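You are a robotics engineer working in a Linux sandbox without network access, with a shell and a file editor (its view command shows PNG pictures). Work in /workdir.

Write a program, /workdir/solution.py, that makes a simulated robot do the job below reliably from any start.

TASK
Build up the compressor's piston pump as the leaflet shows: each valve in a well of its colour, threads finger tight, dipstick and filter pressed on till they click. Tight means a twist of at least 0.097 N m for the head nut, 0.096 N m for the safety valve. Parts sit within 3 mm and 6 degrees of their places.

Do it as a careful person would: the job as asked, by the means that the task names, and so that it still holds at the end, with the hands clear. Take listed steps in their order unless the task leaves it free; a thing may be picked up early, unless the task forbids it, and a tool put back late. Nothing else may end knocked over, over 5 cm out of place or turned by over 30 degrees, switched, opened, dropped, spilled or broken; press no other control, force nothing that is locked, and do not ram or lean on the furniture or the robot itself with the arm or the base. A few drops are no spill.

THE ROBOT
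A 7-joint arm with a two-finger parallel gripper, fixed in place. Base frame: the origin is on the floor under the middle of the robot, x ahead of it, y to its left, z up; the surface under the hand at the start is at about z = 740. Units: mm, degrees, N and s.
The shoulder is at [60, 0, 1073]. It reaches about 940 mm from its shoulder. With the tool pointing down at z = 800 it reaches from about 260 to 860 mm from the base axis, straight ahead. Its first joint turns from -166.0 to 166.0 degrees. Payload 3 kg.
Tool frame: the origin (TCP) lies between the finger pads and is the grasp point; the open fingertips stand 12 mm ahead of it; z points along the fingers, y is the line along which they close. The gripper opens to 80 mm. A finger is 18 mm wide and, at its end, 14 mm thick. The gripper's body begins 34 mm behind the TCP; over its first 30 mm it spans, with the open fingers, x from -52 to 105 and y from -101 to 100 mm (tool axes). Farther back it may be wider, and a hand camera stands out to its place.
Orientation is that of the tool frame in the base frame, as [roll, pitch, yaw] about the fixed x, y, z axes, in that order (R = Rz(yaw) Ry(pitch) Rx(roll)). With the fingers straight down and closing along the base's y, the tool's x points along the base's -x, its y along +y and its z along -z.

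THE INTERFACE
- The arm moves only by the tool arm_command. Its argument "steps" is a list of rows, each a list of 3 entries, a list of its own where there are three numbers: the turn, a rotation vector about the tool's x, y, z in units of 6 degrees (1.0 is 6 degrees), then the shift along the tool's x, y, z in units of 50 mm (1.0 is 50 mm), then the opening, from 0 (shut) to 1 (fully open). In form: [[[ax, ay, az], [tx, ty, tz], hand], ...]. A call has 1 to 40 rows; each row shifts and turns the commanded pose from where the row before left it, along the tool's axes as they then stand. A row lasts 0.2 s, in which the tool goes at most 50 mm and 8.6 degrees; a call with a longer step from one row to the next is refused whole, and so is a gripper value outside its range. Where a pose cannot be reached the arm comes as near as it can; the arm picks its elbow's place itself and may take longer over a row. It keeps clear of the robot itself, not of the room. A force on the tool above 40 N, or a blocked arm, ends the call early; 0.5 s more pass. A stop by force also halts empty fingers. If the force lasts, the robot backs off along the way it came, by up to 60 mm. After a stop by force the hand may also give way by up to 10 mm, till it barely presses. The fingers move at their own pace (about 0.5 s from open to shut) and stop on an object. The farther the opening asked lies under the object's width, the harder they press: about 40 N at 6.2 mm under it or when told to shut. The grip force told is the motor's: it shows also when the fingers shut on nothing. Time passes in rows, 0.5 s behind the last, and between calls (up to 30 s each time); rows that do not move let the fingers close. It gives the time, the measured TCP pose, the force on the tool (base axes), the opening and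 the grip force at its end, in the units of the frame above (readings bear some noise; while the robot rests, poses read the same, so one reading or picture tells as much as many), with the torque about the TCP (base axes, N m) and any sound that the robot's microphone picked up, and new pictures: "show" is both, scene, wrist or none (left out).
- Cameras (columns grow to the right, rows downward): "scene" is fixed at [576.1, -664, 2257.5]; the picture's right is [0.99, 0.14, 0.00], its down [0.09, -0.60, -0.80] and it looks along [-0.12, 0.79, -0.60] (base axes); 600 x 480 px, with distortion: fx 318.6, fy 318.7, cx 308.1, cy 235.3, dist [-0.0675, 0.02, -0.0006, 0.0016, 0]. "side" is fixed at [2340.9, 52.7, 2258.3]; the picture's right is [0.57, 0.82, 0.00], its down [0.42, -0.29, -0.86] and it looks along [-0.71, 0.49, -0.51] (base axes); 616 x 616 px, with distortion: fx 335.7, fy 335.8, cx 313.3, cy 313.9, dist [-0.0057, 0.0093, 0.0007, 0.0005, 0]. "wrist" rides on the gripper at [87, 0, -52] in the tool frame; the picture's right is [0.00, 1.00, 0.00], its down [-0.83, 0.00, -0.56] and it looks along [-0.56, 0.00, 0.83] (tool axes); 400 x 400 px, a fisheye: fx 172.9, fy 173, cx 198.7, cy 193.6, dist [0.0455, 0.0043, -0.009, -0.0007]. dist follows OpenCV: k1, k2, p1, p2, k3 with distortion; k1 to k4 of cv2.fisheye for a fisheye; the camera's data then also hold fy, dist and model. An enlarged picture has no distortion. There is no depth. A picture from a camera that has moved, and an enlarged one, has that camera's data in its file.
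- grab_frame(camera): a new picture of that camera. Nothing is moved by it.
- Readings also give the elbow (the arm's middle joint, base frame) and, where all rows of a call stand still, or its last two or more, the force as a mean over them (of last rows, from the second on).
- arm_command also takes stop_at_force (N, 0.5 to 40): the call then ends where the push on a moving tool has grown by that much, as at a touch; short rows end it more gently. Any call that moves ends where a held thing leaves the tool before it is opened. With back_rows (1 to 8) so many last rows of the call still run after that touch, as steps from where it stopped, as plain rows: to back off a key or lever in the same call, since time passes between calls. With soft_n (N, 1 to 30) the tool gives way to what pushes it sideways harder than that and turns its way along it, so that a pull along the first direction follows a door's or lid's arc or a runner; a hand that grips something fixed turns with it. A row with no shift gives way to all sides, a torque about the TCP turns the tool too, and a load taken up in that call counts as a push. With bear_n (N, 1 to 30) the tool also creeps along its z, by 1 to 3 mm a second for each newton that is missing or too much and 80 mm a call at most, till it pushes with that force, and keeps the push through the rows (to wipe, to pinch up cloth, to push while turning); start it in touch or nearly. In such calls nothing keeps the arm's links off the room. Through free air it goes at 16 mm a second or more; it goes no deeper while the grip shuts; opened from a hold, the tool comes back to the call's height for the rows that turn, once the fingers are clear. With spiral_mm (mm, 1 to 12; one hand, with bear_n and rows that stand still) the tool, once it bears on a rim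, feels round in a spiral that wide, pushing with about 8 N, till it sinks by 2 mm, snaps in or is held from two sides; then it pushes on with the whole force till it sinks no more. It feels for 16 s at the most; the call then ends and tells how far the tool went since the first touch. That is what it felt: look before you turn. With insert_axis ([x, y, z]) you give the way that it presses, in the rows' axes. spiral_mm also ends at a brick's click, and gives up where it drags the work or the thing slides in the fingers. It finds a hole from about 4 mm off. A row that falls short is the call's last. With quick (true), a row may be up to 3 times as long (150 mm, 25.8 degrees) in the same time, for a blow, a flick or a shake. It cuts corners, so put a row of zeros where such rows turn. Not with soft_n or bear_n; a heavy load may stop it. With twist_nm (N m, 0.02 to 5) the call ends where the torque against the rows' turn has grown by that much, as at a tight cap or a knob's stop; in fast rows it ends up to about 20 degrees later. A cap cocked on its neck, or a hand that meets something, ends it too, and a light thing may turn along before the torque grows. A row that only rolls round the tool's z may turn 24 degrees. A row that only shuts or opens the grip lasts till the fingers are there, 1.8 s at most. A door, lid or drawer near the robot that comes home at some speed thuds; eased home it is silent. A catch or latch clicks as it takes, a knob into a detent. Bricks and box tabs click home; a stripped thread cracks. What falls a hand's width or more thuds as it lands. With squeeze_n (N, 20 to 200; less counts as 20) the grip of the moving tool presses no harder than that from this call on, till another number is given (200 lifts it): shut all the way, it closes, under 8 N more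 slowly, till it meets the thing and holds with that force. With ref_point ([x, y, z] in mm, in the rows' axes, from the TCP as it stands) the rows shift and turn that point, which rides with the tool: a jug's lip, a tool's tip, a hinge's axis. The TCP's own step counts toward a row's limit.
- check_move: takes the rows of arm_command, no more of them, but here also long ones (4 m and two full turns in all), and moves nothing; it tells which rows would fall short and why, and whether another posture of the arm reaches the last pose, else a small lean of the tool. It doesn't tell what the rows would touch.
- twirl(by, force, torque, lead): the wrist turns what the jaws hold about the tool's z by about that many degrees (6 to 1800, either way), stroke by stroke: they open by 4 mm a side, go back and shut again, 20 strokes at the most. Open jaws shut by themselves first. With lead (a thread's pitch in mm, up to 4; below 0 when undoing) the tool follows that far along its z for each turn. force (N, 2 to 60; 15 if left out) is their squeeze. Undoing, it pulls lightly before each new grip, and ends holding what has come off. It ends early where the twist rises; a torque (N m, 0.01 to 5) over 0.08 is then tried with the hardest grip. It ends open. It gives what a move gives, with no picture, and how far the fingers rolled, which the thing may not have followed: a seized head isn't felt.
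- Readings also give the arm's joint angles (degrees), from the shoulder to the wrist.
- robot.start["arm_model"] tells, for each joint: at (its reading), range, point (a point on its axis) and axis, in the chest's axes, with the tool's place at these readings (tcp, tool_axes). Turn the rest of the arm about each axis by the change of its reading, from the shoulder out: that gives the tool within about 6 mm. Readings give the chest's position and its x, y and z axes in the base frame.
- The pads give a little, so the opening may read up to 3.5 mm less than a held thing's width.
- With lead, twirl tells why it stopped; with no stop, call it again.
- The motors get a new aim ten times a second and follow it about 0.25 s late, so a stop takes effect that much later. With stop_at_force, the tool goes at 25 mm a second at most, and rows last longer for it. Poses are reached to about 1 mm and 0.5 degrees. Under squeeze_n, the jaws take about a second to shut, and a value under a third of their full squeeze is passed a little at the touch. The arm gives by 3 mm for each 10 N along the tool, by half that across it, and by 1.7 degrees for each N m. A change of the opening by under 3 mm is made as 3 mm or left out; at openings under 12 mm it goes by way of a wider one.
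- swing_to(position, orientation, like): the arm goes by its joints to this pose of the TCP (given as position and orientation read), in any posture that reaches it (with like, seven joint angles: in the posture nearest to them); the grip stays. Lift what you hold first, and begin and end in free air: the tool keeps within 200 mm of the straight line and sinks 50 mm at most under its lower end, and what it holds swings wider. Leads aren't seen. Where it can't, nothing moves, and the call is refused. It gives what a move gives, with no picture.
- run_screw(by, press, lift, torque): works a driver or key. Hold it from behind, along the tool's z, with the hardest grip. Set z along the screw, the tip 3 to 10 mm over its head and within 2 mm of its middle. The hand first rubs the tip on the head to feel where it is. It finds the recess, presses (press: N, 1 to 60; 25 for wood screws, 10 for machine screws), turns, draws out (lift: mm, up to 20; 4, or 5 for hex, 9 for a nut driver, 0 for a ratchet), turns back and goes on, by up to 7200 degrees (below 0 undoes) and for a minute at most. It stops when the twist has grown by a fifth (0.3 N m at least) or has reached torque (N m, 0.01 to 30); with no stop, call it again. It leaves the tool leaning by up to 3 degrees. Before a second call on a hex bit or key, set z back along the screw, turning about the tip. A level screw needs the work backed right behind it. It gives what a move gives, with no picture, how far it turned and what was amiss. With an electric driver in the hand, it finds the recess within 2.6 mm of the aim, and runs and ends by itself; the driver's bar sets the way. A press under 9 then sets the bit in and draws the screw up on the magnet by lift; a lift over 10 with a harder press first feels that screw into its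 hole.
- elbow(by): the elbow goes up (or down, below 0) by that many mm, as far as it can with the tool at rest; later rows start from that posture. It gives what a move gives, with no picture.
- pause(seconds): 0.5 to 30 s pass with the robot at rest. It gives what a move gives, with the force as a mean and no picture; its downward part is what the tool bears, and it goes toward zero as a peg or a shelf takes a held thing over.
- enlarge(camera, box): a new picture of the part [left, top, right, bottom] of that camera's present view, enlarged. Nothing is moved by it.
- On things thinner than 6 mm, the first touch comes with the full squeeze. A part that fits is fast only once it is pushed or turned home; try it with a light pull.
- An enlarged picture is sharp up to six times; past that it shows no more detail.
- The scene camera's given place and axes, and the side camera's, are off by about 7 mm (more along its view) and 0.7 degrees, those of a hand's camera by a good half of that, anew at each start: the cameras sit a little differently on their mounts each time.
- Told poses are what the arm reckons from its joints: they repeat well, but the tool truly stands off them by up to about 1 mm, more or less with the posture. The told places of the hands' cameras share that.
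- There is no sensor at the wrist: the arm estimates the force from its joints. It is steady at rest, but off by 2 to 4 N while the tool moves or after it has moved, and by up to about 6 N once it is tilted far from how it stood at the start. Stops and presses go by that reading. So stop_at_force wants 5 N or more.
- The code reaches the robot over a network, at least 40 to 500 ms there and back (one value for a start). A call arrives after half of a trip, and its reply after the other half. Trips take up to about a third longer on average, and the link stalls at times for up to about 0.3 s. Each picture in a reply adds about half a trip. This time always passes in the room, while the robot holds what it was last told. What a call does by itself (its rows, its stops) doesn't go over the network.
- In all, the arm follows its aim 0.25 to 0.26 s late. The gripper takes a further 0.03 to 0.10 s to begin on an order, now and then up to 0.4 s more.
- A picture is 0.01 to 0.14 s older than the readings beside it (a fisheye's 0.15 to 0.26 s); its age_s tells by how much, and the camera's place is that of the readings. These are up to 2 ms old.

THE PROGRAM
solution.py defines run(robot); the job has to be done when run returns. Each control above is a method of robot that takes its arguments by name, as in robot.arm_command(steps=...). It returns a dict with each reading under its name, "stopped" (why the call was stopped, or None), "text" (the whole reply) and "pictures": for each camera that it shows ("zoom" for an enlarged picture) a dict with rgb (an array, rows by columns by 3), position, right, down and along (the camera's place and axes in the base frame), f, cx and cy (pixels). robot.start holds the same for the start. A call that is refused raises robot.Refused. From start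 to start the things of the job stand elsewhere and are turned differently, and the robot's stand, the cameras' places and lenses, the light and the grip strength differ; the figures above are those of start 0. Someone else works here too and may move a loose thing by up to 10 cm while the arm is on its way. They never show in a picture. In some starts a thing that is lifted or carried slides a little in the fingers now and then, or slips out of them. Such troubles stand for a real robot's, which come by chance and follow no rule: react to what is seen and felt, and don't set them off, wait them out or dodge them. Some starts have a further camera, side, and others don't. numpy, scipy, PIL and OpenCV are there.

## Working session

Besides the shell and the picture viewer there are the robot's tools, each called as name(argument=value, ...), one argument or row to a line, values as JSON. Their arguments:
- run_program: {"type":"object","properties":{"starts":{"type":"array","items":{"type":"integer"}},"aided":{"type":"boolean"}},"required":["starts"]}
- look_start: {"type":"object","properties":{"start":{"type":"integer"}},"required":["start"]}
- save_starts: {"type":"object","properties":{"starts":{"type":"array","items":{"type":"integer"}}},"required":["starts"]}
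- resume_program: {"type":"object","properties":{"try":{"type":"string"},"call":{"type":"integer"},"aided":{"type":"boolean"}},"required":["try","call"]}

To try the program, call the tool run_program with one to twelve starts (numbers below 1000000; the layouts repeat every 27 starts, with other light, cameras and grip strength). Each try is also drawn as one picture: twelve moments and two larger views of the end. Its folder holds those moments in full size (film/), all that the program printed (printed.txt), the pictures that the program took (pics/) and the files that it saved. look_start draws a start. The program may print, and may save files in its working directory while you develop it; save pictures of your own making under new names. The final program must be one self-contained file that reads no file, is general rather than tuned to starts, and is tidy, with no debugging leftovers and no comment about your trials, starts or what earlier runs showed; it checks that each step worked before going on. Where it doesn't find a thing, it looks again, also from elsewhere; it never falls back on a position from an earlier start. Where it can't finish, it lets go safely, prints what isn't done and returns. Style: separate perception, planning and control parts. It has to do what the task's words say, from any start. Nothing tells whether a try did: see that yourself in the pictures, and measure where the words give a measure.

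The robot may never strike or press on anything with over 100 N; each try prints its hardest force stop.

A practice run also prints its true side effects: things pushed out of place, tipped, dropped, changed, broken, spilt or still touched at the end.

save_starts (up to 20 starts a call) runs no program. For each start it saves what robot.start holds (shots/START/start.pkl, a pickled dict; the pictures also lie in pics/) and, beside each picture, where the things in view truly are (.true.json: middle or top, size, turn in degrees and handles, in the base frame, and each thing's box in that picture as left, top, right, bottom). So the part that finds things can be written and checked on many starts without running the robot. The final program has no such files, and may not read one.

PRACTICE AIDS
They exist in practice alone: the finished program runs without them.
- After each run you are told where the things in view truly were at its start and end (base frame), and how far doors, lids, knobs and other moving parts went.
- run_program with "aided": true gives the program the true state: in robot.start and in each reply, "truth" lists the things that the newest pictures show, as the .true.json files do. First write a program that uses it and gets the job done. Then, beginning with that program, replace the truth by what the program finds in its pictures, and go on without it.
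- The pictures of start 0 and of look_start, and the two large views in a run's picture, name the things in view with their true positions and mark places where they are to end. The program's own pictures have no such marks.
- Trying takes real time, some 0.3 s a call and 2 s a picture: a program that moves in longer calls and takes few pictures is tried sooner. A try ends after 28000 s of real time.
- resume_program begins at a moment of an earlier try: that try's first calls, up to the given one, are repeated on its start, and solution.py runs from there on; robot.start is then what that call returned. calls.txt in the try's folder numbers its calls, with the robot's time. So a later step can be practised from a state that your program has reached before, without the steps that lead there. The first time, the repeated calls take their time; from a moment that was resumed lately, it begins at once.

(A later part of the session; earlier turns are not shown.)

```bash
cd /workdir; sed -n 330,612p src/e_planning.py
```

```text
        angles = self.kinematics.posture(tool) if room >= least else None
        if angles is None or self.kinematics.ascent(tool, angles) is None:
            return None
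        points = self.kinematics.wrist_skin(angles)
        wrist_room = min(self.scene.room(points, 2 * self.AMPLE, part),
                         points[:, 2].min() - self.scene.level)
        if wrist_room < 3:
            return None
        return 6 * np.sqrt(np.clip(room, 0.01, wrist_room / 2)) - (abs(twist_of(tool) - EASY_TWIST) / 90) ** 3

    def rate_for_work(self, tool, opening, part, least=1.2, patience=9):
        """Rates a pose in which the camera has to see the fingers, and by how the hand has fared there."""
        rating = self.rate(tool, opening, part, least)
        doubt = sum(3 + 6 * (tool.angle_to(other) < 20) for other in self.letdowns
                    if np.linalg.norm(other.p - tool.p) < 15)
        if rating is None or doubt > patience:
            return None
        return None if self.scene.covers(tool @ (0.13 * LENS[None]), tool @ LENS, part)[0] else rating - doubt

    def ways(self, part, choices):
        """The grasps that come from above, each with its cost and the part in the turns that suit it."""
        pose, period = part.pose, part.kind.period
        if period == ROUND:
            is_lying = abs(pose.R[2, 2]) < 0.94
            side = np.cross(Z, pose.R[:, 2]) if is_lying else self.scene.pump.pose.R[:, 1]
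            pose, period = pose @ Pose.level((0, 0, 0), bearing(side @ pose.R) - 90), 180 * is_lying
        guises = [Body(part.shape, guise) for guise in alike(pose, period)]
        verticals, found = np.array([guise.pose.R[2] for guise in guises]), []
        for grasp in choices:
            ups = verticals @ turn(grasp.skew * Z) @ grasp.pose.R @ turn(grasp.roll * X)
            slant = 0.06 if grasp.floor == 0 else 0.15 if grasp.skew else 0.4
            suits = (ups[:, 2] < -0.4) & (np.abs(ups[:, 1]) < slant)
            if suits.any():
                lean = np.degrees(np.arccos(min(1.0, -ups[suits, 2].mean())))
                roll = np.degrees(np.arcsin(np.abs(ups[suits, 1]).mean()))
                found.append((grasp.cost + lean / 4 + roll / 2, grasp, list(itertools.compress(guises, suits))))
        return found

    def taking(self, part, grasp, guises):
        """The rating of the best of these turns of a part for a grasp, and that one."""
        def rate(guise):
            tool = grasp.at(guise)
            shutting = (tool @ hand_skin(width) for width in np.arange(grasp.opening - 20, grasp.width, -20))
            if (part.room(tool @ hand_skin(grasp.opening), 2) < 0.5
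                    or any(self.scene.room(points, 1, part) < 0 for points in shutting)):
                return None
            return self.rate_for_work(tool, grasp.opening, part)
        return best_of((rate(guise), guise) for guise in guises)

    def stroke(self, step, seat):
        """Where the hand begins its strokes on a screwed part, and how far it can roll in each."""
        grasp = step.fitting[0]
        tools = [seat @ Pose(grasp.pose.p + SCREW_LIFT * Z, fingers_down(-angle))
                 for angle in range(0, 360, 10)]
        ratings = np.array([self.rate(tool, grasp.width + 2 * step.gap, least=0.2) or 0 for tool in tools])
        return best_of((rating + span / 30 if rating > 0 else None, (tool, span))
                       for first, tool in enumerate(tools) for span in (60, 120, 180, 240)
                       for rating in [np.roll(ratings, -first)[:span // 10 + 1].min()])[1]

    def seating(self, step, seat, part, width, hold):
        """The rating of the best of the poses that a part so held may have in its seat, and that one."""
        poses = alike(seat, 360 if step.kind.period == 360 else 6 if step.gap < 3 else 15)
        if step.finish == "screw" and hold.R[2, 2] < -0.995:
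            stroke = self.stroke(step, seat)
            poses = [Pose(seat.p, turn((stroke[0] @ hold).yaw * Z))] if stroke else poses

        def rate(tool):
            rating = self.rate_for_work(tool.shifted(step.rest * Z), width + 2 * step.gap, part, 0.2, np.inf)
            return rating if rating and self.kinematics.ascent(tool.shifted((step.entry + 55) * Z)) else None
        return best_of((rate(pose @ hold.inverse()), pose) for pose in poses)

    def fitting(self, part, step, seat):
        """The best plan to take a part from where it is straight to its seat, or None."""
        best, plan = -np.inf, None
        for cost, grasp, guises in sorted(self.ways(part, step.fitting), key=lambda way: way[0]):
            taken, guise = self.taking(part, grasp, guises) if best < self.BEST - cost else (None, None)
            if taken is not None and best < taken - cost:
                seated, target = self.seating(step, seat, part, grasp.width, grasp.hold(guise))
                if seated is not None and best < min(taken, seated + 6) - cost:
                    best, plan = min(taken, seated + 6) - cost, Plan(grasp, guise.pose, target)
        return plan

    def moving(self, part, step):
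        """The best plan to take a part so that it can be put down in a better way, or None."""
        ways = [(cost + release(part.kind, grasp.hold(guises[0]), grasp.opening)[0], grasp, guises)
                for cost, grasp, guises in self.ways(part, step.spare)]
        best, plan = -np.inf, None
        for cost, grasp, guises in sorted(ways, key=lambda way: way[0]):
            taken, guise = self.taking(part, grasp, guises) if best < self.BEST - cost else (None, None)
            if taken is not None and best < taken - cost:
                best, plan = taken - cost, Plan(grasp, guise.pose)
        return plan

    def resting_places(self, part, hold, opening):
        """Poses on bare bench in which a part so held can be let go; the best first."""
        _, lean, drop = release(part.kind, hold, opening)
        spots = np.array([polar_pose(angle, radius, self.scene.level).p
                          for angle in range(-60, 121, 3) for radius in range(470, 701, 25)])
        room = Relief(self.scene, part).room(spots) - 0.6 * part.shape.radius
        merits = (np.minimum(room, 60) + np.minimum(self.scene.pump.distance(spots + 60 * Z), 130) / 3
                  - apart(spots, part.middle) / 20 - 1000 * (room < 10))
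        for _ in range(16):
            spot = spots[np.argmax(merits)]
            merits[apart(spots, spot) < 45] -= 300
            rated = []
            for azimuth, lift in itertools.product(range(0, 360, 30), (0, 15) if drop > 10 else (0,)):
                body = Body(part.shape, Pose(axes=fingers_down(azimuth) @ turn(lean * Y)) @ hold)
                body.pose = body.pose.shifted(spot + (drop + lift) * Z - (*body.middle[:2], body.bottom))
                if self.scene.room(body.pose @ body.shape.skin(8), 10, part) >= 10:
                    rating = self.rate(body.pose @ hold.inverse(), opening, part, 6)
                    rated += [(rating - lift / 5, body.pose)] if rating else []
            yield from [pose for _, pose in sorted(rated, key=lambda pair: -pair[0])[:4]]

    def placing(self, start, part, hold, grasp, step, seat):
        """A pose on bare bench for a part so held, or None.

        If possible it is one from which the part can be fitted, and to which it can be carried low.
        """
        fallback, rated = None, []
        for pose in self.resting_places(part, hold, grasp.opening):
            fallback = fallback or pose
            if rests_so(part.kind, pose, self.scene.level) and not self.fitting(
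                    Thing(part.shape, pose, part.kind), step, seat):
                continue
            goal = pose @ hold.inverse()
            way = self.carrying(start, goal, part, hold, grasp.width)
            climb = (max(tool.p[2] for tool in way) if way else ALOFT) - max(start.p[2], goal.p[2])
            rated.append((-climb - 3 * len(rated), pose))
            if climb < self.LOW or len(rated) == 12:
                break
        return best_of(rated)[1] or fallback

    def escapes(self, part):
        """Points of a part, each with a shift that would take the part to a better place; the best first.

        Parts that are much smaller may be shoved aside.
        """
        scene, skin, found = copy.copy(self.scene), part.shape.skin(8), []
        scene.loose = [other for other in scene.loose if other.shape.radius > part.shape.radius / 4]
        relief, least = Relief(scene, part), min(scene.room(part.pose @ skin, 1, part), 0) - 2
        sizes = part.shape.high - part.shape.low
        along = part.pose.R[:, np.argmax(sizes)] * sizes.max() * (1, 1, 0)
        shares = (0, 0.35, -0.35) if np.linalg.norm(along) > 40 else (0,)
        for share, angle, length in itertools.product(shares, range(0, 360, 20), (20, 40, 75, 130)):
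            point, shift = part.middle + share * along, length * heading(scene.pump.pose.yaw + angle)
            *passed, end = slide(part, point, shift)
            points = end.pose @ skin
            rooms = [scene.room(body.pose @ skin, 30, part) for body in (*passed, end)]
            if min(rooms) > least and relief.room(end.middle[None])[0] > 0:
                far = max(0, apart(points, SHOULDER).min() - 620) + max(0, 450 - radius_of(end.middle))
                merit = rooms[-1] / 2 + scene.room(points + 90 * Z, 110, part) / 2 - far / 3 - 10 * abs(share)
                found.append((merit, point, shift))
        return sorted(found, key=lambda escape: -escape[0])

    def nudging(self, part):
        """The best way for the shut fingers to move a part that they cannot take, or None.

        They push it from the side where they can, or else bear on its top and draw it along.
        """
        best, nudge, skin, top = -np.inf, None, hand_skin(2)[::3], part.corners()[:, 2].max()
        turns = [(abs(lean) / 5 + abs(roll) / 3, fingers_down(azimuth) @ turn(lean * Y) @ turn(roll * X))
                 for azimuth in self.scene.pump.pose.yaw + np.arange(0, 360, 30)
                 for lean, roll in [*itertools.product((0, -8, -15, -23, -30, -37, -45, 20), [0]),
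                                    *itertools.product((0, -12, -24), (20, -20))]]
        styles = [(cost + more, axes, floor, aside)
                  for more, floor, aside in ((0, 1.5, 0), (3, 8.5, 0), (6, 1.5, 7), (15, None, 0))
                  if top > part.bottom + 3 + (floor or -3) for cost, axes in turns]
        for merit, point, shift in self.escapes(part)[:60]:
            for cost, axes, floor, aside in sorted(styles, key=lambda style: style[0]):
                cost += abs(wrap(bearing(axes[:, 1]) - bearing(shift), 90)) / 8 * bool(floor)
                if best >= merit - cost + self.BEST:
                    continue
                tool = Pose(point + aside * unit(axes[:, 0]), axes) @ Pose(-FINGERTIP * Z)
                tool = tool.shifted((part.bottom + (floor or 0) - (tool @ skin)[:, 2].min()) * Z)
                while part.room(tool @ skin, 4) < (4 if floor else 0.5):
                    tool = tool.shifted(-4 * unit(shift) if floor else 2 * Z)
                rating = self.rate_for_work(tool, 2, part)
                if rating is not None and best < merit - cost + rating and all(
                        self.rate(tool.shifted(share * shift), 2, part) for share in (1, 0.6, 0.3)):
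                    best, nudge = merit - cost + rating, Nudge(tool, shift, bears=not floor)
        return nudge

    def awkward(self, steps):
        """The parts, each with its step, that could not go straight to their seats in their turn."""
        scene = copy.copy(self.scene)
        scene.loose, scene.fitted = list(scene.loose), list(scene.fitted)
        ahead, found = Planner(self.kinematics, scene), []
        for step in steps:
            seat = scene.pump.pose @ Pose(step.seat)
            parts = scene.of_kind(step.kind)
            part = next((part for part in parts if ahead.fitting(part, step, seat)), None)
            if parts and part is None:
                part = parts[0]
                found.append((part, step))
            scene.loose = [other for other in scene.loose if other is not part]
            scene.fitted.append(Thing(step.kind.shape, seat, step.kind))
        return found

    def carrying(self, start, goal, part, hold, width):
        """A way for the hand and what it holds, or None.

        It keeps low up to some point, and from there on high enough for the rest. Of such ways it
        is the one on which a part that slips out would come to the least harm.
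        """
        skin = np.vstack([hand_skin(width), hold @ part.shape.skin(4)])
        outline = hold @ part.shape.skin(np.inf)
        tight, wide = Relief(self.scene, part), Relief(self.scene, part, 10)

        def harm(way):
            points = np.array([tool @ outline for tool in way])
            risks = tight.risk(points.reshape(-1, 3)).reshape(len(way), -1).mean(1)
            middles = points.mean(1)
            lengths = np.linalg.norm(np.diff(middles, axis=0), axis=1)
            return lengths @ ((middles[:, 2] - self.scene.level) * (1 + 4 * risks))[1:]

        def climb(tool, height):
            heights = np.linspace(tool.p[2], height, 2 + int(abs(height - tool.p[2]) / 20))
            return [Pose((*tool.p[:2], z), tool.R) for z in heights[1:-1]]

        def by_way_of(stop, heights_of):
            low, high = poses_between(start, stop), poses_between(stop, goal)
            heights = heights_of(low + high)
            if None in heights:
                return None
            heights = minimum_filter1d(maximum_filter1d(heights, 7), 5)
            rest = np.maximum.accumulate(heights[len(low):][::-1])[::-1]
            low = [Pose((*tool.p[:2], z), tool.R) for tool, z in zip(low, heights)]
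            high = [Pose((*tool.p[:2], z), tool.R) for tool, z in zip(high, rest)]
            return [start, *climb(start, heights[0]), *low, *climb(low[-1], rest[0]), *high]

        def roughly(route):
            return [tool.p[2] + wide.depth(tool @ outline) + self.HEADROOM for tool in route]

        def exactly(route):
            return [self.lowest(tool, skin, wide if k else tight) for k, tool in enumerate(route)]

        spots = goal.p + dots(range(-315, 316, 45), range(-315, 316, 45), 0)
        spots = spots[tight.room(spots + goal.R @ outline.mean(0)) > 35]
        stops = [Pose(spot, goal.R) for spot in (goal.p, start.p, *spots)]
        stops.sort(key=lambda stop: harm(by_way_of(stop, roughly)))
        ways = filter(None, (by_way_of(stop, exactly) for stop in stops[:8] + [goal]))
        return next(filter(self.kinematics.is_smooth, sorted(ways, key=harm)), None)

    def lowest(self, tool, skin, relief):
        """The least height at which the tool and the wrist are clear and in reach here, or None."""
        tool = tool.shifted((relief.depth(tool @ skin) + self.HEADROOM) * Z)
        for _ in range(6):
            angles = self.kinematics.posture(tool)
            lift = 25 if angles is None else relief.depth(self.kinematics.wrist_skin(angles)) + self.HEADROOM
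            if lift < 1:
                return tool.p[2]
            tool = tool.shifted(lift * Z)
        return None

    def viewpoint(self, target, mount, twist=0.0):
        """A pose, high up, from which the hand camera looks down on a point of the bench."""
        rated = []
        for azimuth in bearing(target - SHOULDER) + np.arange(-90, 181, 45):
            for lean in (34, 24, 12, 0, -12):
                axes = fingers_down(azimuth) @ turn(lean * Y)
                along, offset = axes @ mount.R[:, 2], axes @ mount.p
                distance = max(390, (ALOFT + offset[2] - target[2]) / -along[2])
                tool = Pose(target - distance * along - offset, axes)
                if radius_of(tool.p) <= ALOFT_RADIUS:
                    rated.append((lean - abs(wrap(twist_of(tool) - twist)) / 12, tool))
        rated.sort(key=lambda pair: -pair[0])
        return next((tool for _, tool in rated if self.rate(tool, FULL_OPENING, least=10)), None)

    def closeups(self, thing):
        """Up to two poses from which the hand camera sees a thing well, each from another side."""
        points = thing.middle + (thing.corners() - thing.middle) * (1, 1, 0) + 4 * Z
        rated = []
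        angle, radius = bearing(thing.middle - SHOULDER), radius_of(thing.middle)
        for twist, height, lean in itertools.product(range(0, 360, 30), (80, 130, 190), (0, 22, -15)):
            tool = polar_pose(angle, radius, thing.middle[2], twist, lean) @ Pose(-height * Z)
            rating = self.rate(tool, FULL_OPENING, least=10)
            if rating:
                hidden = self.scene.covers(points, tool @ LENS, thing)
                rated.append((rating - 30 * hidden.mean() - height / 30 - abs(lean) / 3, tool))
        first = best_of(rated)[1]
        second = best_of((rating + min(tool.angle_to(first), 90) / 5, tool)
                         for rating, tool in rated if tool.angle_to(first) > 45)[1]
        return [tool for tool in (first, second) if tool]
```

```bash
cd /workdir; cat src/f_control.py src/g_scout.py
```

```text
# ======================================================================================
# Control
# ======================================================================================

ROLL = 23.0  # the most that the hand rolls about its fingers in one row
FELL_SHORT = "it fell short"


class Trouble(Exception):
    """A step did not go as planned."""


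class Lost(Trouble):
    """A part is not where it was thought to be."""


class Missing(Lost):
    """The hand came for a part in vain."""


class Unfinished(Exception):
    """The job cannot be taken any further."""


class OutOfReach(Trouble):
    """The arm cannot get to a pose."""


def rows_through(start, poses, opening, step=40.0, degrees=8.0):
    """The rows of arm_command that take the tool straight from one pose to the next."""
    rows = []
    for goal in poses:
        rotation = turn_vector(start.R.T @ goal.R)
        count = max(1, int(np.ceil(max(np.linalg.norm(goal.p - start.p) / step,
                                       np.linalg.norm(rotation) / degrees))))
        for k in range(count):
            shift = (start.R @ turn(rotation * k / count)).T @ (goal.p - start.p) / count
            rows.append([(rotation / count / 6).tolist(), (shift / 50).tolist(),
                         float(opening / FULL_OPENING)])
        start = goal
    return rows


class Arm:
    """Moves the tool and the fingers, and keeps the latest readings."""

    def __init__(self, robot):
        self.robot, self.kinematics = robot, Kinematics(robot.start)
        self.sounds = ""
        self.read(robot.start)
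        self.aim = self.pose
        self.opening_aim = FULL_OPENING

    def read(self, reply):
        self.reply = reply
        axes = Rotation.from_euler("xyz", reply["orientation"], degrees=True).as_matrix()
        self.pose = Pose(reply["position"], axes)
        self.opening = reply["opening"]
        self.force = np.array(reply["ft_force"])
        self.sounds += str(reply.get("heard") or "")

    def call(self, control, **arguments):
        """Runs a control that moves the arm. Returns why it was stopped, or None."""
        try:
            self.read(control(**arguments))
        except self.robot.Refused as refusal:
            self.aim = self.pose
            raise OutOfReach(f"a move was refused: {refusal}") from None
        stopped = self.reply["stopped"] or (FELL_SHORT if "out of reach" in self.reply["text"] else None)
        if stopped:
            self.aim = self.pose
            if "left the tool" in stopped:
                raise Lost("it slipped out of the fingers")
        return stopped

    def send(self, rows, **options):
        for first in range(0, len(rows), 40):
            stopped = self.call(self.robot.arm_command, steps=rows[first:first + 40], show="none", **options)
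            if stopped:
                return stopped
        return None

    def follow(self, poses, step=40.0, degrees=8.0, rest=0, **options):
        """Goes through these poses. Returns why it was stopped, or None."""
        start, self.aim = self.aim, poses[-1]
        poses = [*poses] + [poses[-1]] * rest
        return self.send(rows_through(start, poses, self.opening_aim, step, degrees), **options)

    def move(self, *poses, **options):
        """Goes through these poses in free air."""
        stopped = self.follow(poses, rest=2, **options)
        miss, twist = np.linalg.norm(self.pose.p - self.aim.p), self.pose.angle_to(self.aim)
        if miss > 2.5 or twist > 1.5:
            self.aim = self.pose
        if stopped or miss > 12 or twist > 5:
            raise Trouble(f"the arm did not get through: {stopped or FELL_SHORT}")

    def can_follow(self, poses):
        """Whether the robot finds all of these poses in reach, one after the other."""
        poses = poses[::-(1 + len(poses) // 40)][::-1]
        rows = rows_through(self.aim, poses, self.opening_aim, np.inf, np.inf)
        return "fall short" not in self.robot.check_move(steps=rows)["text"]

    def ascent(self, tool):
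        return self.kinematics.ascent(tool, self.kinematics.posture(tool)) or self.kinematics.ascent(tool)

    def rise(self):
        """Goes up to where the arm may swing."""
        if self.pose.p[2] < ALOFT - 20:
            way = self.ascent(self.aim) or [self.aim.shifted((ALOFT - self.aim.p[2]) * Z)]
            self.follow(way[:2], rest=2)
            self.aim = self.pose
        if self.pose.p[2] < ALOFT - 70:
            raise Trouble("the arm did not get up")

    def swing_to(self, goal, angles):
        axes = goal.R @ turn((0.01, 0.01, 0))  # roll and yaw are not defined at a pitch of just 90
        orientation = Rotation.from_matrix(axes).as_euler("xyz", degrees=True)
        stopped = self.call(self.robot.swing_to, position=goal.p.tolist(),
                            orientation=orientation.tolist(), like=angles.tolist())
        self.aim = self.pose
        if stopped:
            raise Trouble(f"the arm did not get through: {stopped}")

    def travel(self, goal, **options):
        """Goes up, across and down again, and arrives with the elbow up."""
        way = self.ascent(goal)
        if way is None:
            raise OutOfReach("a pose is out of reach")
        clear, above, angles = way
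        self.rise()
        try:
            self.swing_to(above, angles)
        except OutOfReach:
            for angle in np.linspace(bearing(self.pose.p - SHOULDER), angles[0], 4):
                via = polar_pose(angle, 520, ALOFT + 50, EASY_TWIST)
                self.swing_to(via, self.kinematics.posture(via))
            self.swing_to(above, angles)
        if np.linalg.norm(goal.p - above.p) > 1:
            self.move(clear, goal, **options)

    def lag(self, pose):
        """What has to be added to an aim for the tool to be there, if it now has this pose."""
        return np.r_[self.aim.p - pose.p, turn_vector(self.aim.R @ pose.R.T)]

    def set_opening(self, width, squeeze=200):
        self.opening_aim = min(width, FULL_OPENING)
        self.follow([self.aim], rest=2, squeeze_n=squeeze)

    def stroke(self, end, angle, opening):
        """Shuts the fingers, rolls by an angle to a pose, opens them and rolls back."""
        start, self.aim, self.opening_aim = self.aim, Pose(end.p, self.aim.R), opening
        halfway = end @ Pose.level((0, 0, 0), -angle / 2)
        rows = rows_through(start, [start, halfway, end, end], 0, degrees=ROLL)
        rows += rows_through(end, [end, halfway, self.aim, self.aim], opening, degrees=ROLL)
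        stopped = self.send(rows)
        if stopped:
            raise Trouble(f"a stroke did not get through: {stopped}")

    @property
    def has_heard_a_click(self):
        return "snap" in self.sounds or "click" in self.sounds

    @property
    def is_leaning(self):
        """Whether one of the arm's links has just been felt to bear on something."""
        return "leant on" in self.reply["text"]

    def holds(self, width):
        return self.opening_aim == 0 and abs(self.opening - width + 0.5) < 4


def offset(pose, lag):
    return Pose(pose.p + lag[:3], turn(lag[3:]) @ pose.R)


class Eye:
    """Takes pictures with the hand camera."""

    def __init__(self, robot, arm):
        self.robot, self.arm = robot, arm
        self.lens = robot.start["pictures"]["wrist"]
        self.told_mounts = [arm.pose.inverse() @ self.told_pose(self.lens)]
        self.mount = self.told_mounts[0]

    @staticmethod
    def told_pose(data):
        axes = np.array([data["right"], data["down"], data["along"]]).T
        return Pose(data["position"], Rotation.from_matrix(axes).as_matrix())

    def look(self, points, margin=6.0):
        """An enlarged picture of these points, with a margin in pixels of the plain picture."""
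        rays = (self.arm.pose @ self.mount).inverse() @ np.atleast_2d(points)
        angle = np.arctan2(np.linalg.norm(rays[:, :2], axis=1), rays[:, 2])
        angle = angle * (1 + sum(k * angle ** (2 * n + 2) for n, k in enumerate(self.lens["dist"])))
        centre = np.array([self.lens["cx"], self.lens["cy"]])
        pixels = np.clip(self.lens["f"] * angle[:, None] * unit(rays[:, :2]), -140, 140) + centre
        half = np.clip(np.ptp(pixels, axis=0).max() / 2 + margin, 28, 110)
        middle = np.clip((pixels.min(0) + pixels.max(0)) / 2, centre - 150 + half, centre + 150 - half)
        return self.zoom(np.r_[middle - half, middle + half])

    def zoom(self, box):
        data = self.robot.enlarge(camera="wrist", box=[float(b) for b in box])["pictures"]["zoom"]
        told = self.told_pose(data)
        if len(self.told_mounts) < 12:
            self.told_mounts.append(self.arm.pose.inverse() @ told)
        axes = Rotation.from_matrix([mount.R for mount in self.told_mounts]).mean().as_matrix()
        told_mount = Pose(np.mean([mount.p for mount in self.told_mounts], axis=0), axes)
        opening = self.arm.opening if self.arm.opening < FULL_OPENING - 1 else FULL_OPENING - 0.1
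        return Picture(data, told @ told_mount.inverse(), self.mount, opening)


class Scout:
    """Takes the hand camera where it has to look, and keeps the scene up to date."""

    WIDE = (99, 90, 299, 290)
    FINGERS = (105, 170, 295, 340)
    ROUND_THE_PUMP = [(-390, -110), (-390, 130), (-130, 150), (-130, -140),
                      (130, -140), (130, 150), (390, 130), (390, -110)]
    FARTHER_OUT = [(600, 0), (260, 0), (0, 120), (0, -120), (-260, 0), (-600, 0)]
    SURE, LIKELY, POSSIBLE = 0.45, 0.35, 0.25  # how well a thing has to fit its pictures

    def __init__(self, arm, eye, scene, planner):
        self.arm, self.eye, self.scene, self.planner = arm, eye, scene, planner
        self.doubts = []  # things that were made out but poorly, each with how well it fitted
        self.misses = []  # things that were not there when the hand came for them

    def view(self, picture):
        return View(picture, self.scene.colour, self.scene.level)

    def go_to(self, tool):
        """Takes the open hand to a pose, feeling its way down. Returns whether it got there."""
        self.arm.rise()
        if self.arm.opening_aim < FULL_OPENING:
            self.arm.set_opening(FULL_OPENING)
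        try:
            self.arm.travel(tool, stop_at_force=12)
        except Trouble:
            return False
        return True

    def overlook(self, target, twist=0.0):
        """A wide picture of the bench round a point, or None where the arm cannot get one."""
        spot = polar_pose(bearing(target - SHOULDER), np.clip(radius_of(target), 400, 850), self.scene.level)
        tool = self.planner.viewpoint(spot.p, self.eye.mount, twist)
        return self.eye.zoom(self.WIDE) if tool and self.go_to(tool) else None

    def close_pictures(self, thing, margin):
        return [self.eye.look(thing.corners(), margin)
                for tool in self.planner.closeups(thing) if self.go_to(tool)]

    def find_pump(self):
        """Finds the pump, and with it the bench's height and how the camera sits on the hand."""
        middle = bearing(self.arm.pose.p - SHOULDER) / 2
        angles = sorted(range(-60, 121, 20), key=lambda angle: abs(angle - middle))
        for radius, angle in itertools.product((600, 790, 430), angles):
            picture = self.overlook(polar_pose(angle, radius, 0).p)
            if picture is None:
                continue
            self.eye.mount = rough_mount(self.eye.zoom(self.FINGERS))[0]
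            picture.camera = picture.tool @ self.eye.mount
            if any(map(self.close_in_on_pump, self.pump_poses(picture, 0.4))):
                return
        raise Trouble("the pump was not found")

    def pump_poses(self, picture, least):
        """The poses that the pump may have, by the red of its crankcase; the likeliest first."""
        self.scene.colour = bench_colour(picture)
        found = self.view(picture).spot(PUMP_KIND.looks[0], self.scene.level, 2, vivid=0.7)
        return [pose for likeness, pose in found if likeness > least]

    def close_in_on_pump(self, hint):
        """Looks straight down on where the pump seems to be. Returns whether it was measured there."""
        picture = self.overlook(hint.p)
        poses = self.pump_poses(picture, 0.6)[:1] if picture else []
        fits = [locate(Body(PUMP, guess), [picture], (12, 12, 3, 0, 0, 5), slack=2.5)
                for pose in poses for guess in alike(pose, 180)]
        fits.sort(key=lambda fit: -fit[1])
        return any(self.measure_pump(pose) for pose, agreement in fits if agreement > 0.4)

    def measure_pump(self, pose):
        """Looks at the pump from four sides. Returns whether it is there and faces that way."""
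        fingers = [self.eye.look(self.arm.pose @ (dots((-9, 9), (40 * side, 54 * side), 3) + z * Z), 4)
                   for side in (1, -1) for z in [np.array([[-9], [9], [9], [-9]])]]
        outline = pose @ np.vstack([dots((-70, 70), (-30, 30), 0), dots((-70, 70), (-30, 30), 50), OIL_HOLE])
        pictures = [self.eye.look(outline)
                    for azimuth in bearing(pose.p - SHOULDER) + np.array([-50, 20, 90, 160])
                    if self.go_to(Pose(pose.p + 175 * Z + 35 * heading(azimuth), fingers_down(azimuth)))]
        if len(pictures) < 2:
            return False
        pose = locate(Body(PUMP, pose), pictures, (4, 4, 5, 0, 0, 2))[0]
        mount, pose, agreement = calibrate(self.eye.mount, pose, fingers, pictures)
        reversed_agreement = refine(Body(PUMP, alike(pose, 180)[1]), pictures, (1, 1, 1, 0, 0, 1))[1]
        tag('pumpag', ag=agreement[:len(pictures)].mean(), rev=reversed_agreement)
        if agreement[:len(pictures)].mean() < max(0.5, reversed_agreement):
            return False
        self.eye.mount, self.scene.level = mount, pose.p[2] - DECK_HEIGHT
        self.scene.pump = Body(PUMP, pose)
        self.scene.fixtures.append(self.scene.pump)
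        return True

    def is_new(self, thing, eye):
        """Whether a thing is lacking, and is not a known one seen again."""
        scene = self.scene
        return (scene.lacks(thing.kind) and not scene.knows(thing, eye)
                and not scene.covers(thing.middle[None] + 2.5 * Z, eye)[0])

    def looks_of(self, kind):
        return kind.looks if kind in self.scene.strayed or kind is LEAFLET_KIND else kind.looks[:1]

    def sightings(self, view, kinds, level):
        """What seems to show of these kinds at a level, the likeliest first."""
        scene, eye = self.scene, view.picture.camera.p

        def is_open(look, points):
            gaps = [body.distance(points * (1, 1, 0) + level * Z) for body in (scene.pump, *scene.fitted)]
            is_borne = level == scene.level or np.min(gaps, axis=0) < look.size / 2 + 5
            return is_borne & (apart(points, SHOULDER) < 960 + look.size) & ~scene.covers(points + 3 * Z, eye)
        found = [(likeness, Thing(kind.shape, pose, kind)) for kind in kinds for look in self.looks_of(kind)
                 for likeness, pose in view.spot(look, level, kind.count + 2, functools.partial(is_open, look))
                 if likeness > (0.55 if kind in scene.strayed else 0.72)]
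        return sorted(found, key=lambda pair: -pair[0])

    def examine(self, target, twist, levels):
        """Looks at these levels round a point for the things whose places are not known."""
        scene, picture = self.scene, self.overlook(target, twist)
        if picture is None:
            return
        view, eye, strays, tried = self.view(picture), picture.camera.p, [], []
        scene.map_bench(view)
        for level in levels:
            kinds = [kind for kind in BENCH_KINDS
                     if scene.lacks(kind) and (level == scene.level or kind in scene.strayed)]
            for likeness, thing in self.sightings(view, kinds, level):
                kind, middle = thing.kind, thing.middle
                if not self.is_new(thing, eye) or any(
                        other.kind is kind and np.linalg.norm(other.middle - middle) < 10 for other in tried):
                    continue
                if kind is LEAFLET_KIND:
                    behind = scene.pump.pose.inverse() @ thing.pose
                    if likeness > 0.87 and behind.p[1] > 100 and abs(behind.yaw) < 20:
                        scene.add(thing)
                    continue
                tried.append(thing)
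                zoom = self.view(self.eye.look(thing.corners(), 14))
                fit, thing = make_out(kind, self.looks_of(kind), [zoom], level, middle, scene)
                tag('confirm', kind=kind.name, wide=likeness, fit=fit, at=middle, level=level)
                if kind in scene.strayed and fit > 0.6 * self.POSSIBLE:
                    strays.append((fit, thing, level))
                else:
                    self.take_in(fit, thing, view)
        for fit, thing, level in sorted(strays, key=lambda stray: -stray[0])[:3]:
            if self.is_new(thing, eye):
                self.take_in(*self.study(fit, thing, level), view)

    def study(self, fit, thing, level):
        """Makes a thing out anew from close by, where the arm can get there."""
        kind, pictures = thing.kind, self.close_pictures(thing, 30)
        if pictures:
            views = [self.view(picture) for picture in pictures]
            fit, thing = make_out(kind, kind.looks, views, level, thing.middle, self.scene)
            if thing:
                thing.check_ends(pictures)
        return fit, thing

    def look_into_wells(self, kind):
        """Looks whether a valve has dropped into one of the empty wells."""
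        scene = self.scene
        plate = next((part for part in scene.fitted if part.kind is PLATE_KIND), None)
        if plate is None or kind.shape is not VALVE:
            return
        pictures = self.close_pictures(Body(Shape([block(62, 48, 4, 20)]), plate.pose), 4)
        for well in (plate.pose @ (x, y, 13) for x, y in WELLS if pictures):
            if scene.lacks(kind) and not scene.covers(well[None], well + Z)[0]:
                self.take_in(*make_out_tumbled(kind, pictures, well, scene), None)

    def take_in(self, fit, thing, view):
        """Adds a thing that shows in a view to the scene or to the doubts, as well as it fits."""
        if thing is None:
            return
        fit -= 0.1 * sum(miss.kind is thing.kind and np.linalg.norm(miss.middle - thing.middle) < 5
                         for miss in self.misses)
        if fit > (self.LIKELY if thing.kind in self.scene.strayed else self.SURE):
            self.accept(thing, view)
        elif fit > self.POSSIBLE:
            self.doubts.append((fit, thing, view))

    def accept(self, thing, view):
        scene = self.scene
        scene.add(thing)
        if thing.kind is SAFETY_KIND and thing.pose.tilt < 10 and abs(thing.bottom - scene.level - 31) < 8:
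            scene.replace(BLOCK, block_under(thing, view, scene.level))

    def search(self, kinds, near=None, levels=()):
        """Looks till nothing of these kinds lacks: near a point, at these levels on the pump, and all over.

        What is still lacking then is taken to be the likeliest of the things that were in doubt.
        """
        scene, self.doubts = self.scene, []
        bench, pump = [scene.level], scene.pump.pose
        spots = [pump @ (x, y, 0) for x, y in self.ROUND_THE_PUMP]
        looks = []
        if near is not None:
            spots.sort(key=lambda spot: apart(spot, near))
            looks = [(self.examine, near, twist, bench) for twist in (0, 135)]
            place = 0 if apart(near, pump.p) < 70 else 2
            looks[place:place] = [(self.examine, pump.p, twist, levels) for twist in (0, 135)]
            looks.append((self.look_into_wells, kinds[0]))
        farther = [pump @ (x, y, 0) for x, y in self.FARTHER_OUT]
        looks += [(self.examine, spot, 0, bench) for spot in spots + farther]
        looks += [(self.examine, spot, 135, bench) for spot in spots]
        for look, *arguments in looks:
            if any(map(scene.lacks, kinds)):
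                look(*arguments)
        for _, thing, view in sorted(self.doubts, key=lambda doubt: -doubt[0]):
            if self.is_new(thing, thing.middle + 3 * Z) and not scene.displaced_by(thing):
                self.accept(thing, view)

    def inspect(self, part, step, seat):
        """Measures where a part that was let go in its seat has come to sit. Returns whether it could."""
        picture = self.eye.look(part.corners(), 10)
        pose, agreement = locate(part, [picture], (1, 1, 4, 2, 2, step.spin), self.scene.bodies(part))
        tag('inspect', off=np.r_[(seat.inverse() @ pose).p, pose.tilt], agreement=agreement)
        return agreement > 0.5 and step.height_in(seat, pose) <= SEATED or self.look_round_seat(part, step)

    def look_round_seat(self, part, step):
        """Measures from two sides a part that is in its seat or caught over it. Returns whether it could."""
        pictures, others = self.close_pictures(part, 16), self.scene.bodies(part)
        guesses = [(0, 2), *[(height, 15) for height in np.arange(3, step.entry + 3, 8)]]
        fits = [locate(Body(part.shape, part.pose.shifted(height * Z)), pictures,
                       (2, 2, 6, tilt, tilt, step.spin), others) for height, tilt in guesses]
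        agreement, pose = best_of((agreement, pose) for pose, agreement in fits
                                  if agreement > 0.5 and pose.p[2] > part.pose.p[2] - 3)
        tag('inspect', off=np.r_[(part.pose.inverse() @ (pose or part.pose)).p, (pose or part.pose).tilt], agreement=agreement or 0)
        if pose:
            part.pose = pose
            part.check_ends(pictures)
        return pose is not None
```

```bash
cd /workdir; python - <<'E'
import cv2,numpy as np,glob
fs=sorted(glob.glob('runs/066_start253/pics/*_zoom.png'))
fs=[f for f in fs if 76<=int(f.split('/')[-1][:3])<=220]
ims=[]
for f in fs:
    im=cv2.resize(cv2.imread(f),(260,260)); cv2.putText(im,f.split('/')[-1][:3],(4,18),0,0.6,(0,255,255),2); ims.append(im)
while len(ims)%6: ims.append(np.zeros((260,260,3),np.uint8))
cv2.imwrite('view/g253.png',np.vstack([np.hstack(ims[i:i+6]) for i in range(0,len(ims),6)])); print(len(fs))
E
```

```text
32
```

View /workdir/view/g253.png

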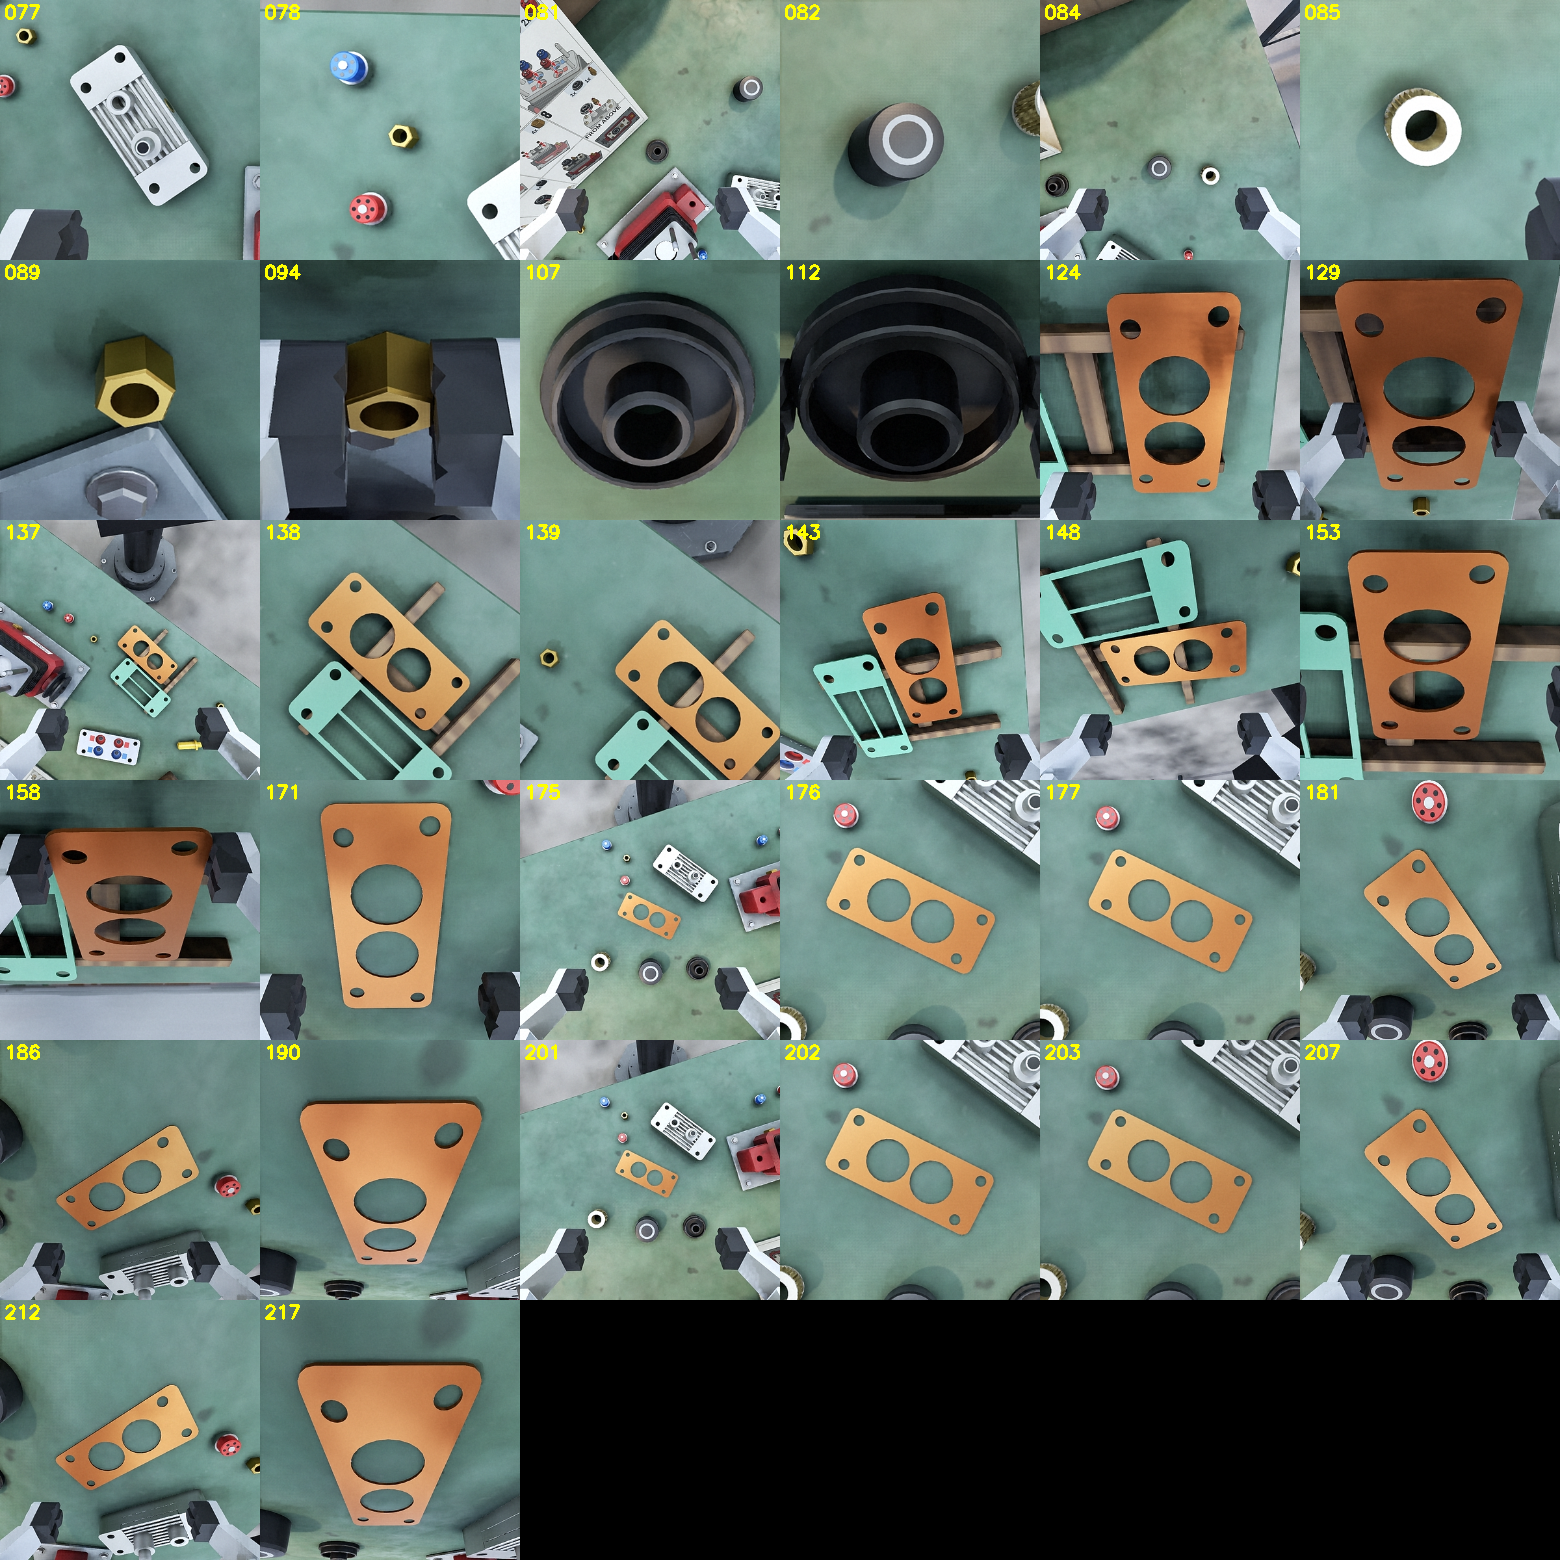

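```bash
cd /workdir; python - <<'E'
import cv2,numpy as np,glob
fs=sorted(glob.glob('runs/066_start253/pics/*_zoom.png'))
fs=[f for f in fs if 217<=int(f.split('/')[-1][:3])]
print(len(fs),[f.split('/')[-1][:3] for f in fs])
fs=fs[::2][:42]
ims=[]
for f in fs:
    im=cv2.resize(cv2.imread(f),(220,220)); cv2.putText(im,f.split('/')[-1][:3],(4,18),0,0.6,(0,255,255),2); ims.append(im)
while len(ims)%7: ims.append(np.zeros((220,220,3),np.uint8))
cv2.imwrite('view/g253b.png',np.vstack([np.hstack(ims[i:i+7]) for i in range(0,len(ims),7)])); print(len(fs))
E
sed -n 175,446p runs/066_start253/calls.txt | awk '{printf "%s:%s ",$1,substr($4,1,3)}'; echo; head -3 runs/066_start253/calls.txt; ls runs/066_start253/film
```

```text
72 ['217', '228', '229', '230', '233', '238', '243', '254', '255', '256', '259', '264', '268', '279', '280', '281', '284', '289', '293', '304', '305', '306', '309', '314', '318', '329', '330', '331', '334', '338', '343', '353', '354', '355', '359', '363', '367', '374', '381', '382', '383', '386', '391', '395', '401', '408', '409', '410', '414', '418', '422', '428', '436', '437', '438', '441', '445', '450', '459', '460', '461', '464', '469', '473', '479', '486', '487', '488', '489', '490', '493', '498']
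36
175:enl 176:arm 177:swi 178:arm 179:enl 180:arm 181:swi 182:arm 183:enl 184:arm 185:arm 186:arm 187:arm 188:arm 189:arm 190:arm 191:arm 192:swi 193:enl 194:enl 195:enl 196:swi 197:arm 198:enl 199:arm 200:swi 201:arm 202:enl 203:arm 204:swi 205:arm 206:enl 207:arm 208:arm 209:arm 210:arm 211:arm 212:arm 213:arm 214:arm 215:swi 216:enl 217:enl 218:enl 219:swi 220:arm 221:enl 222:arm 223:swi 224:arm 225:enl 226:arm 227:swi 228:arm 229:enl 230:arm 231:arm 232:arm 233:arm 234:arm 235:arm 236:arm 237:arm 238:swi 239:enl 240:enl 241:enl 242:swi 243:arm 244:enl 245:arm 246:swi 247:arm 248:enl 249:arm 250:swi 251:arm 252:enl 253:arm 254:arm 255:arm 256:arm 257:arm 258:arm 259:arm 260:arm 261:swi 262:enl 263:enl 264:enl 265:swi 266:arm 267:enl 268:arm 269:swi 270:arm 271:enl 272:arm 273:swi 274:arm 275:enl 276:arm 277:arm 278:arm 279:arm 280:arm 281:arm 282:arm 283:arm 284:swi 285:enl 286:enl 287:enl 288:swi 289:arm 290:enl 291:arm 292:swi 293:arm 294:enl 295:arm 296:swi 297:arm 298:enl 299:arm 300:arm 301:arm 302:arm 303:arm 304:arm 305:arm 306:arm 307:swi 308:enl 309:enl 310:enl 311:swi 312:arm 313:enl 314:arm 315:swi 316:arm 317:enl 318:arm 319:swi 320:arm 321:enl 322:arm 323:arm 324:arm 325:arm 326:arm 327:enl 328:che 329:arm 330:arm 331:arm 332:arm 333:swi 334:enl 335:enl 336:enl 337:swi 338:arm 339:enl 340:arm 341:swi 342:arm 343:enl 344:arm 345:swi 346:arm 347:enl 348:arm 349:arm 350:arm 351:arm 352:arm 353:enl 354:che 355:arm 356:arm 357:arm 358:arm 359:swi 360:enl 361:enl 362:enl 363:swi 364:arm 365:enl 366:arm 367:swi 368:arm 369:enl 370:arm 371:swi 372:arm 373:enl 374:arm 375:arm 376:arm 377:arm 378:arm 379:enl 380:che 381:arm 382:arm 383:arm 384:arm 385:swi 386:enl 387:enl 388:enl 389:swi 390:arm 391:enl 392:arm 393:swi 394:arm 395:enl 396:arm 397:swi 398:arm 399:enl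 400:arm 401:arm 402:arm 403:arm 404:arm 405:arm 406:arm 407:swi 408:enl 409:enl 410:enl 411:swi 412:arm 413:enl 414:arm 415:swi 416:arm 417:enl 418:arm 419:swi 420:arm 421:enl 422:arm 423:arm 424:arm 425:arm 426:arm 427:enl 428:che 429:arm 430:arm 431:arm 432:arm 433:swi 434:enl 435:enl 436:enl 437:enl 438:enl 439:swi 440:arm 441:enl 442:arm 443:swi 444:arm 445:enl 446:arm 
1 3.6 s swing_to
2 3.7 s enlarge
3 3.9 s enlarge
00_0s.png
01_35s.png
02_57s.png
03_120s.png
04_173s.png
05_251s.png
06_320s.png
07_441s.png
08_626s.png
09_828s.png
10_920s.png
11_1033s.png
```

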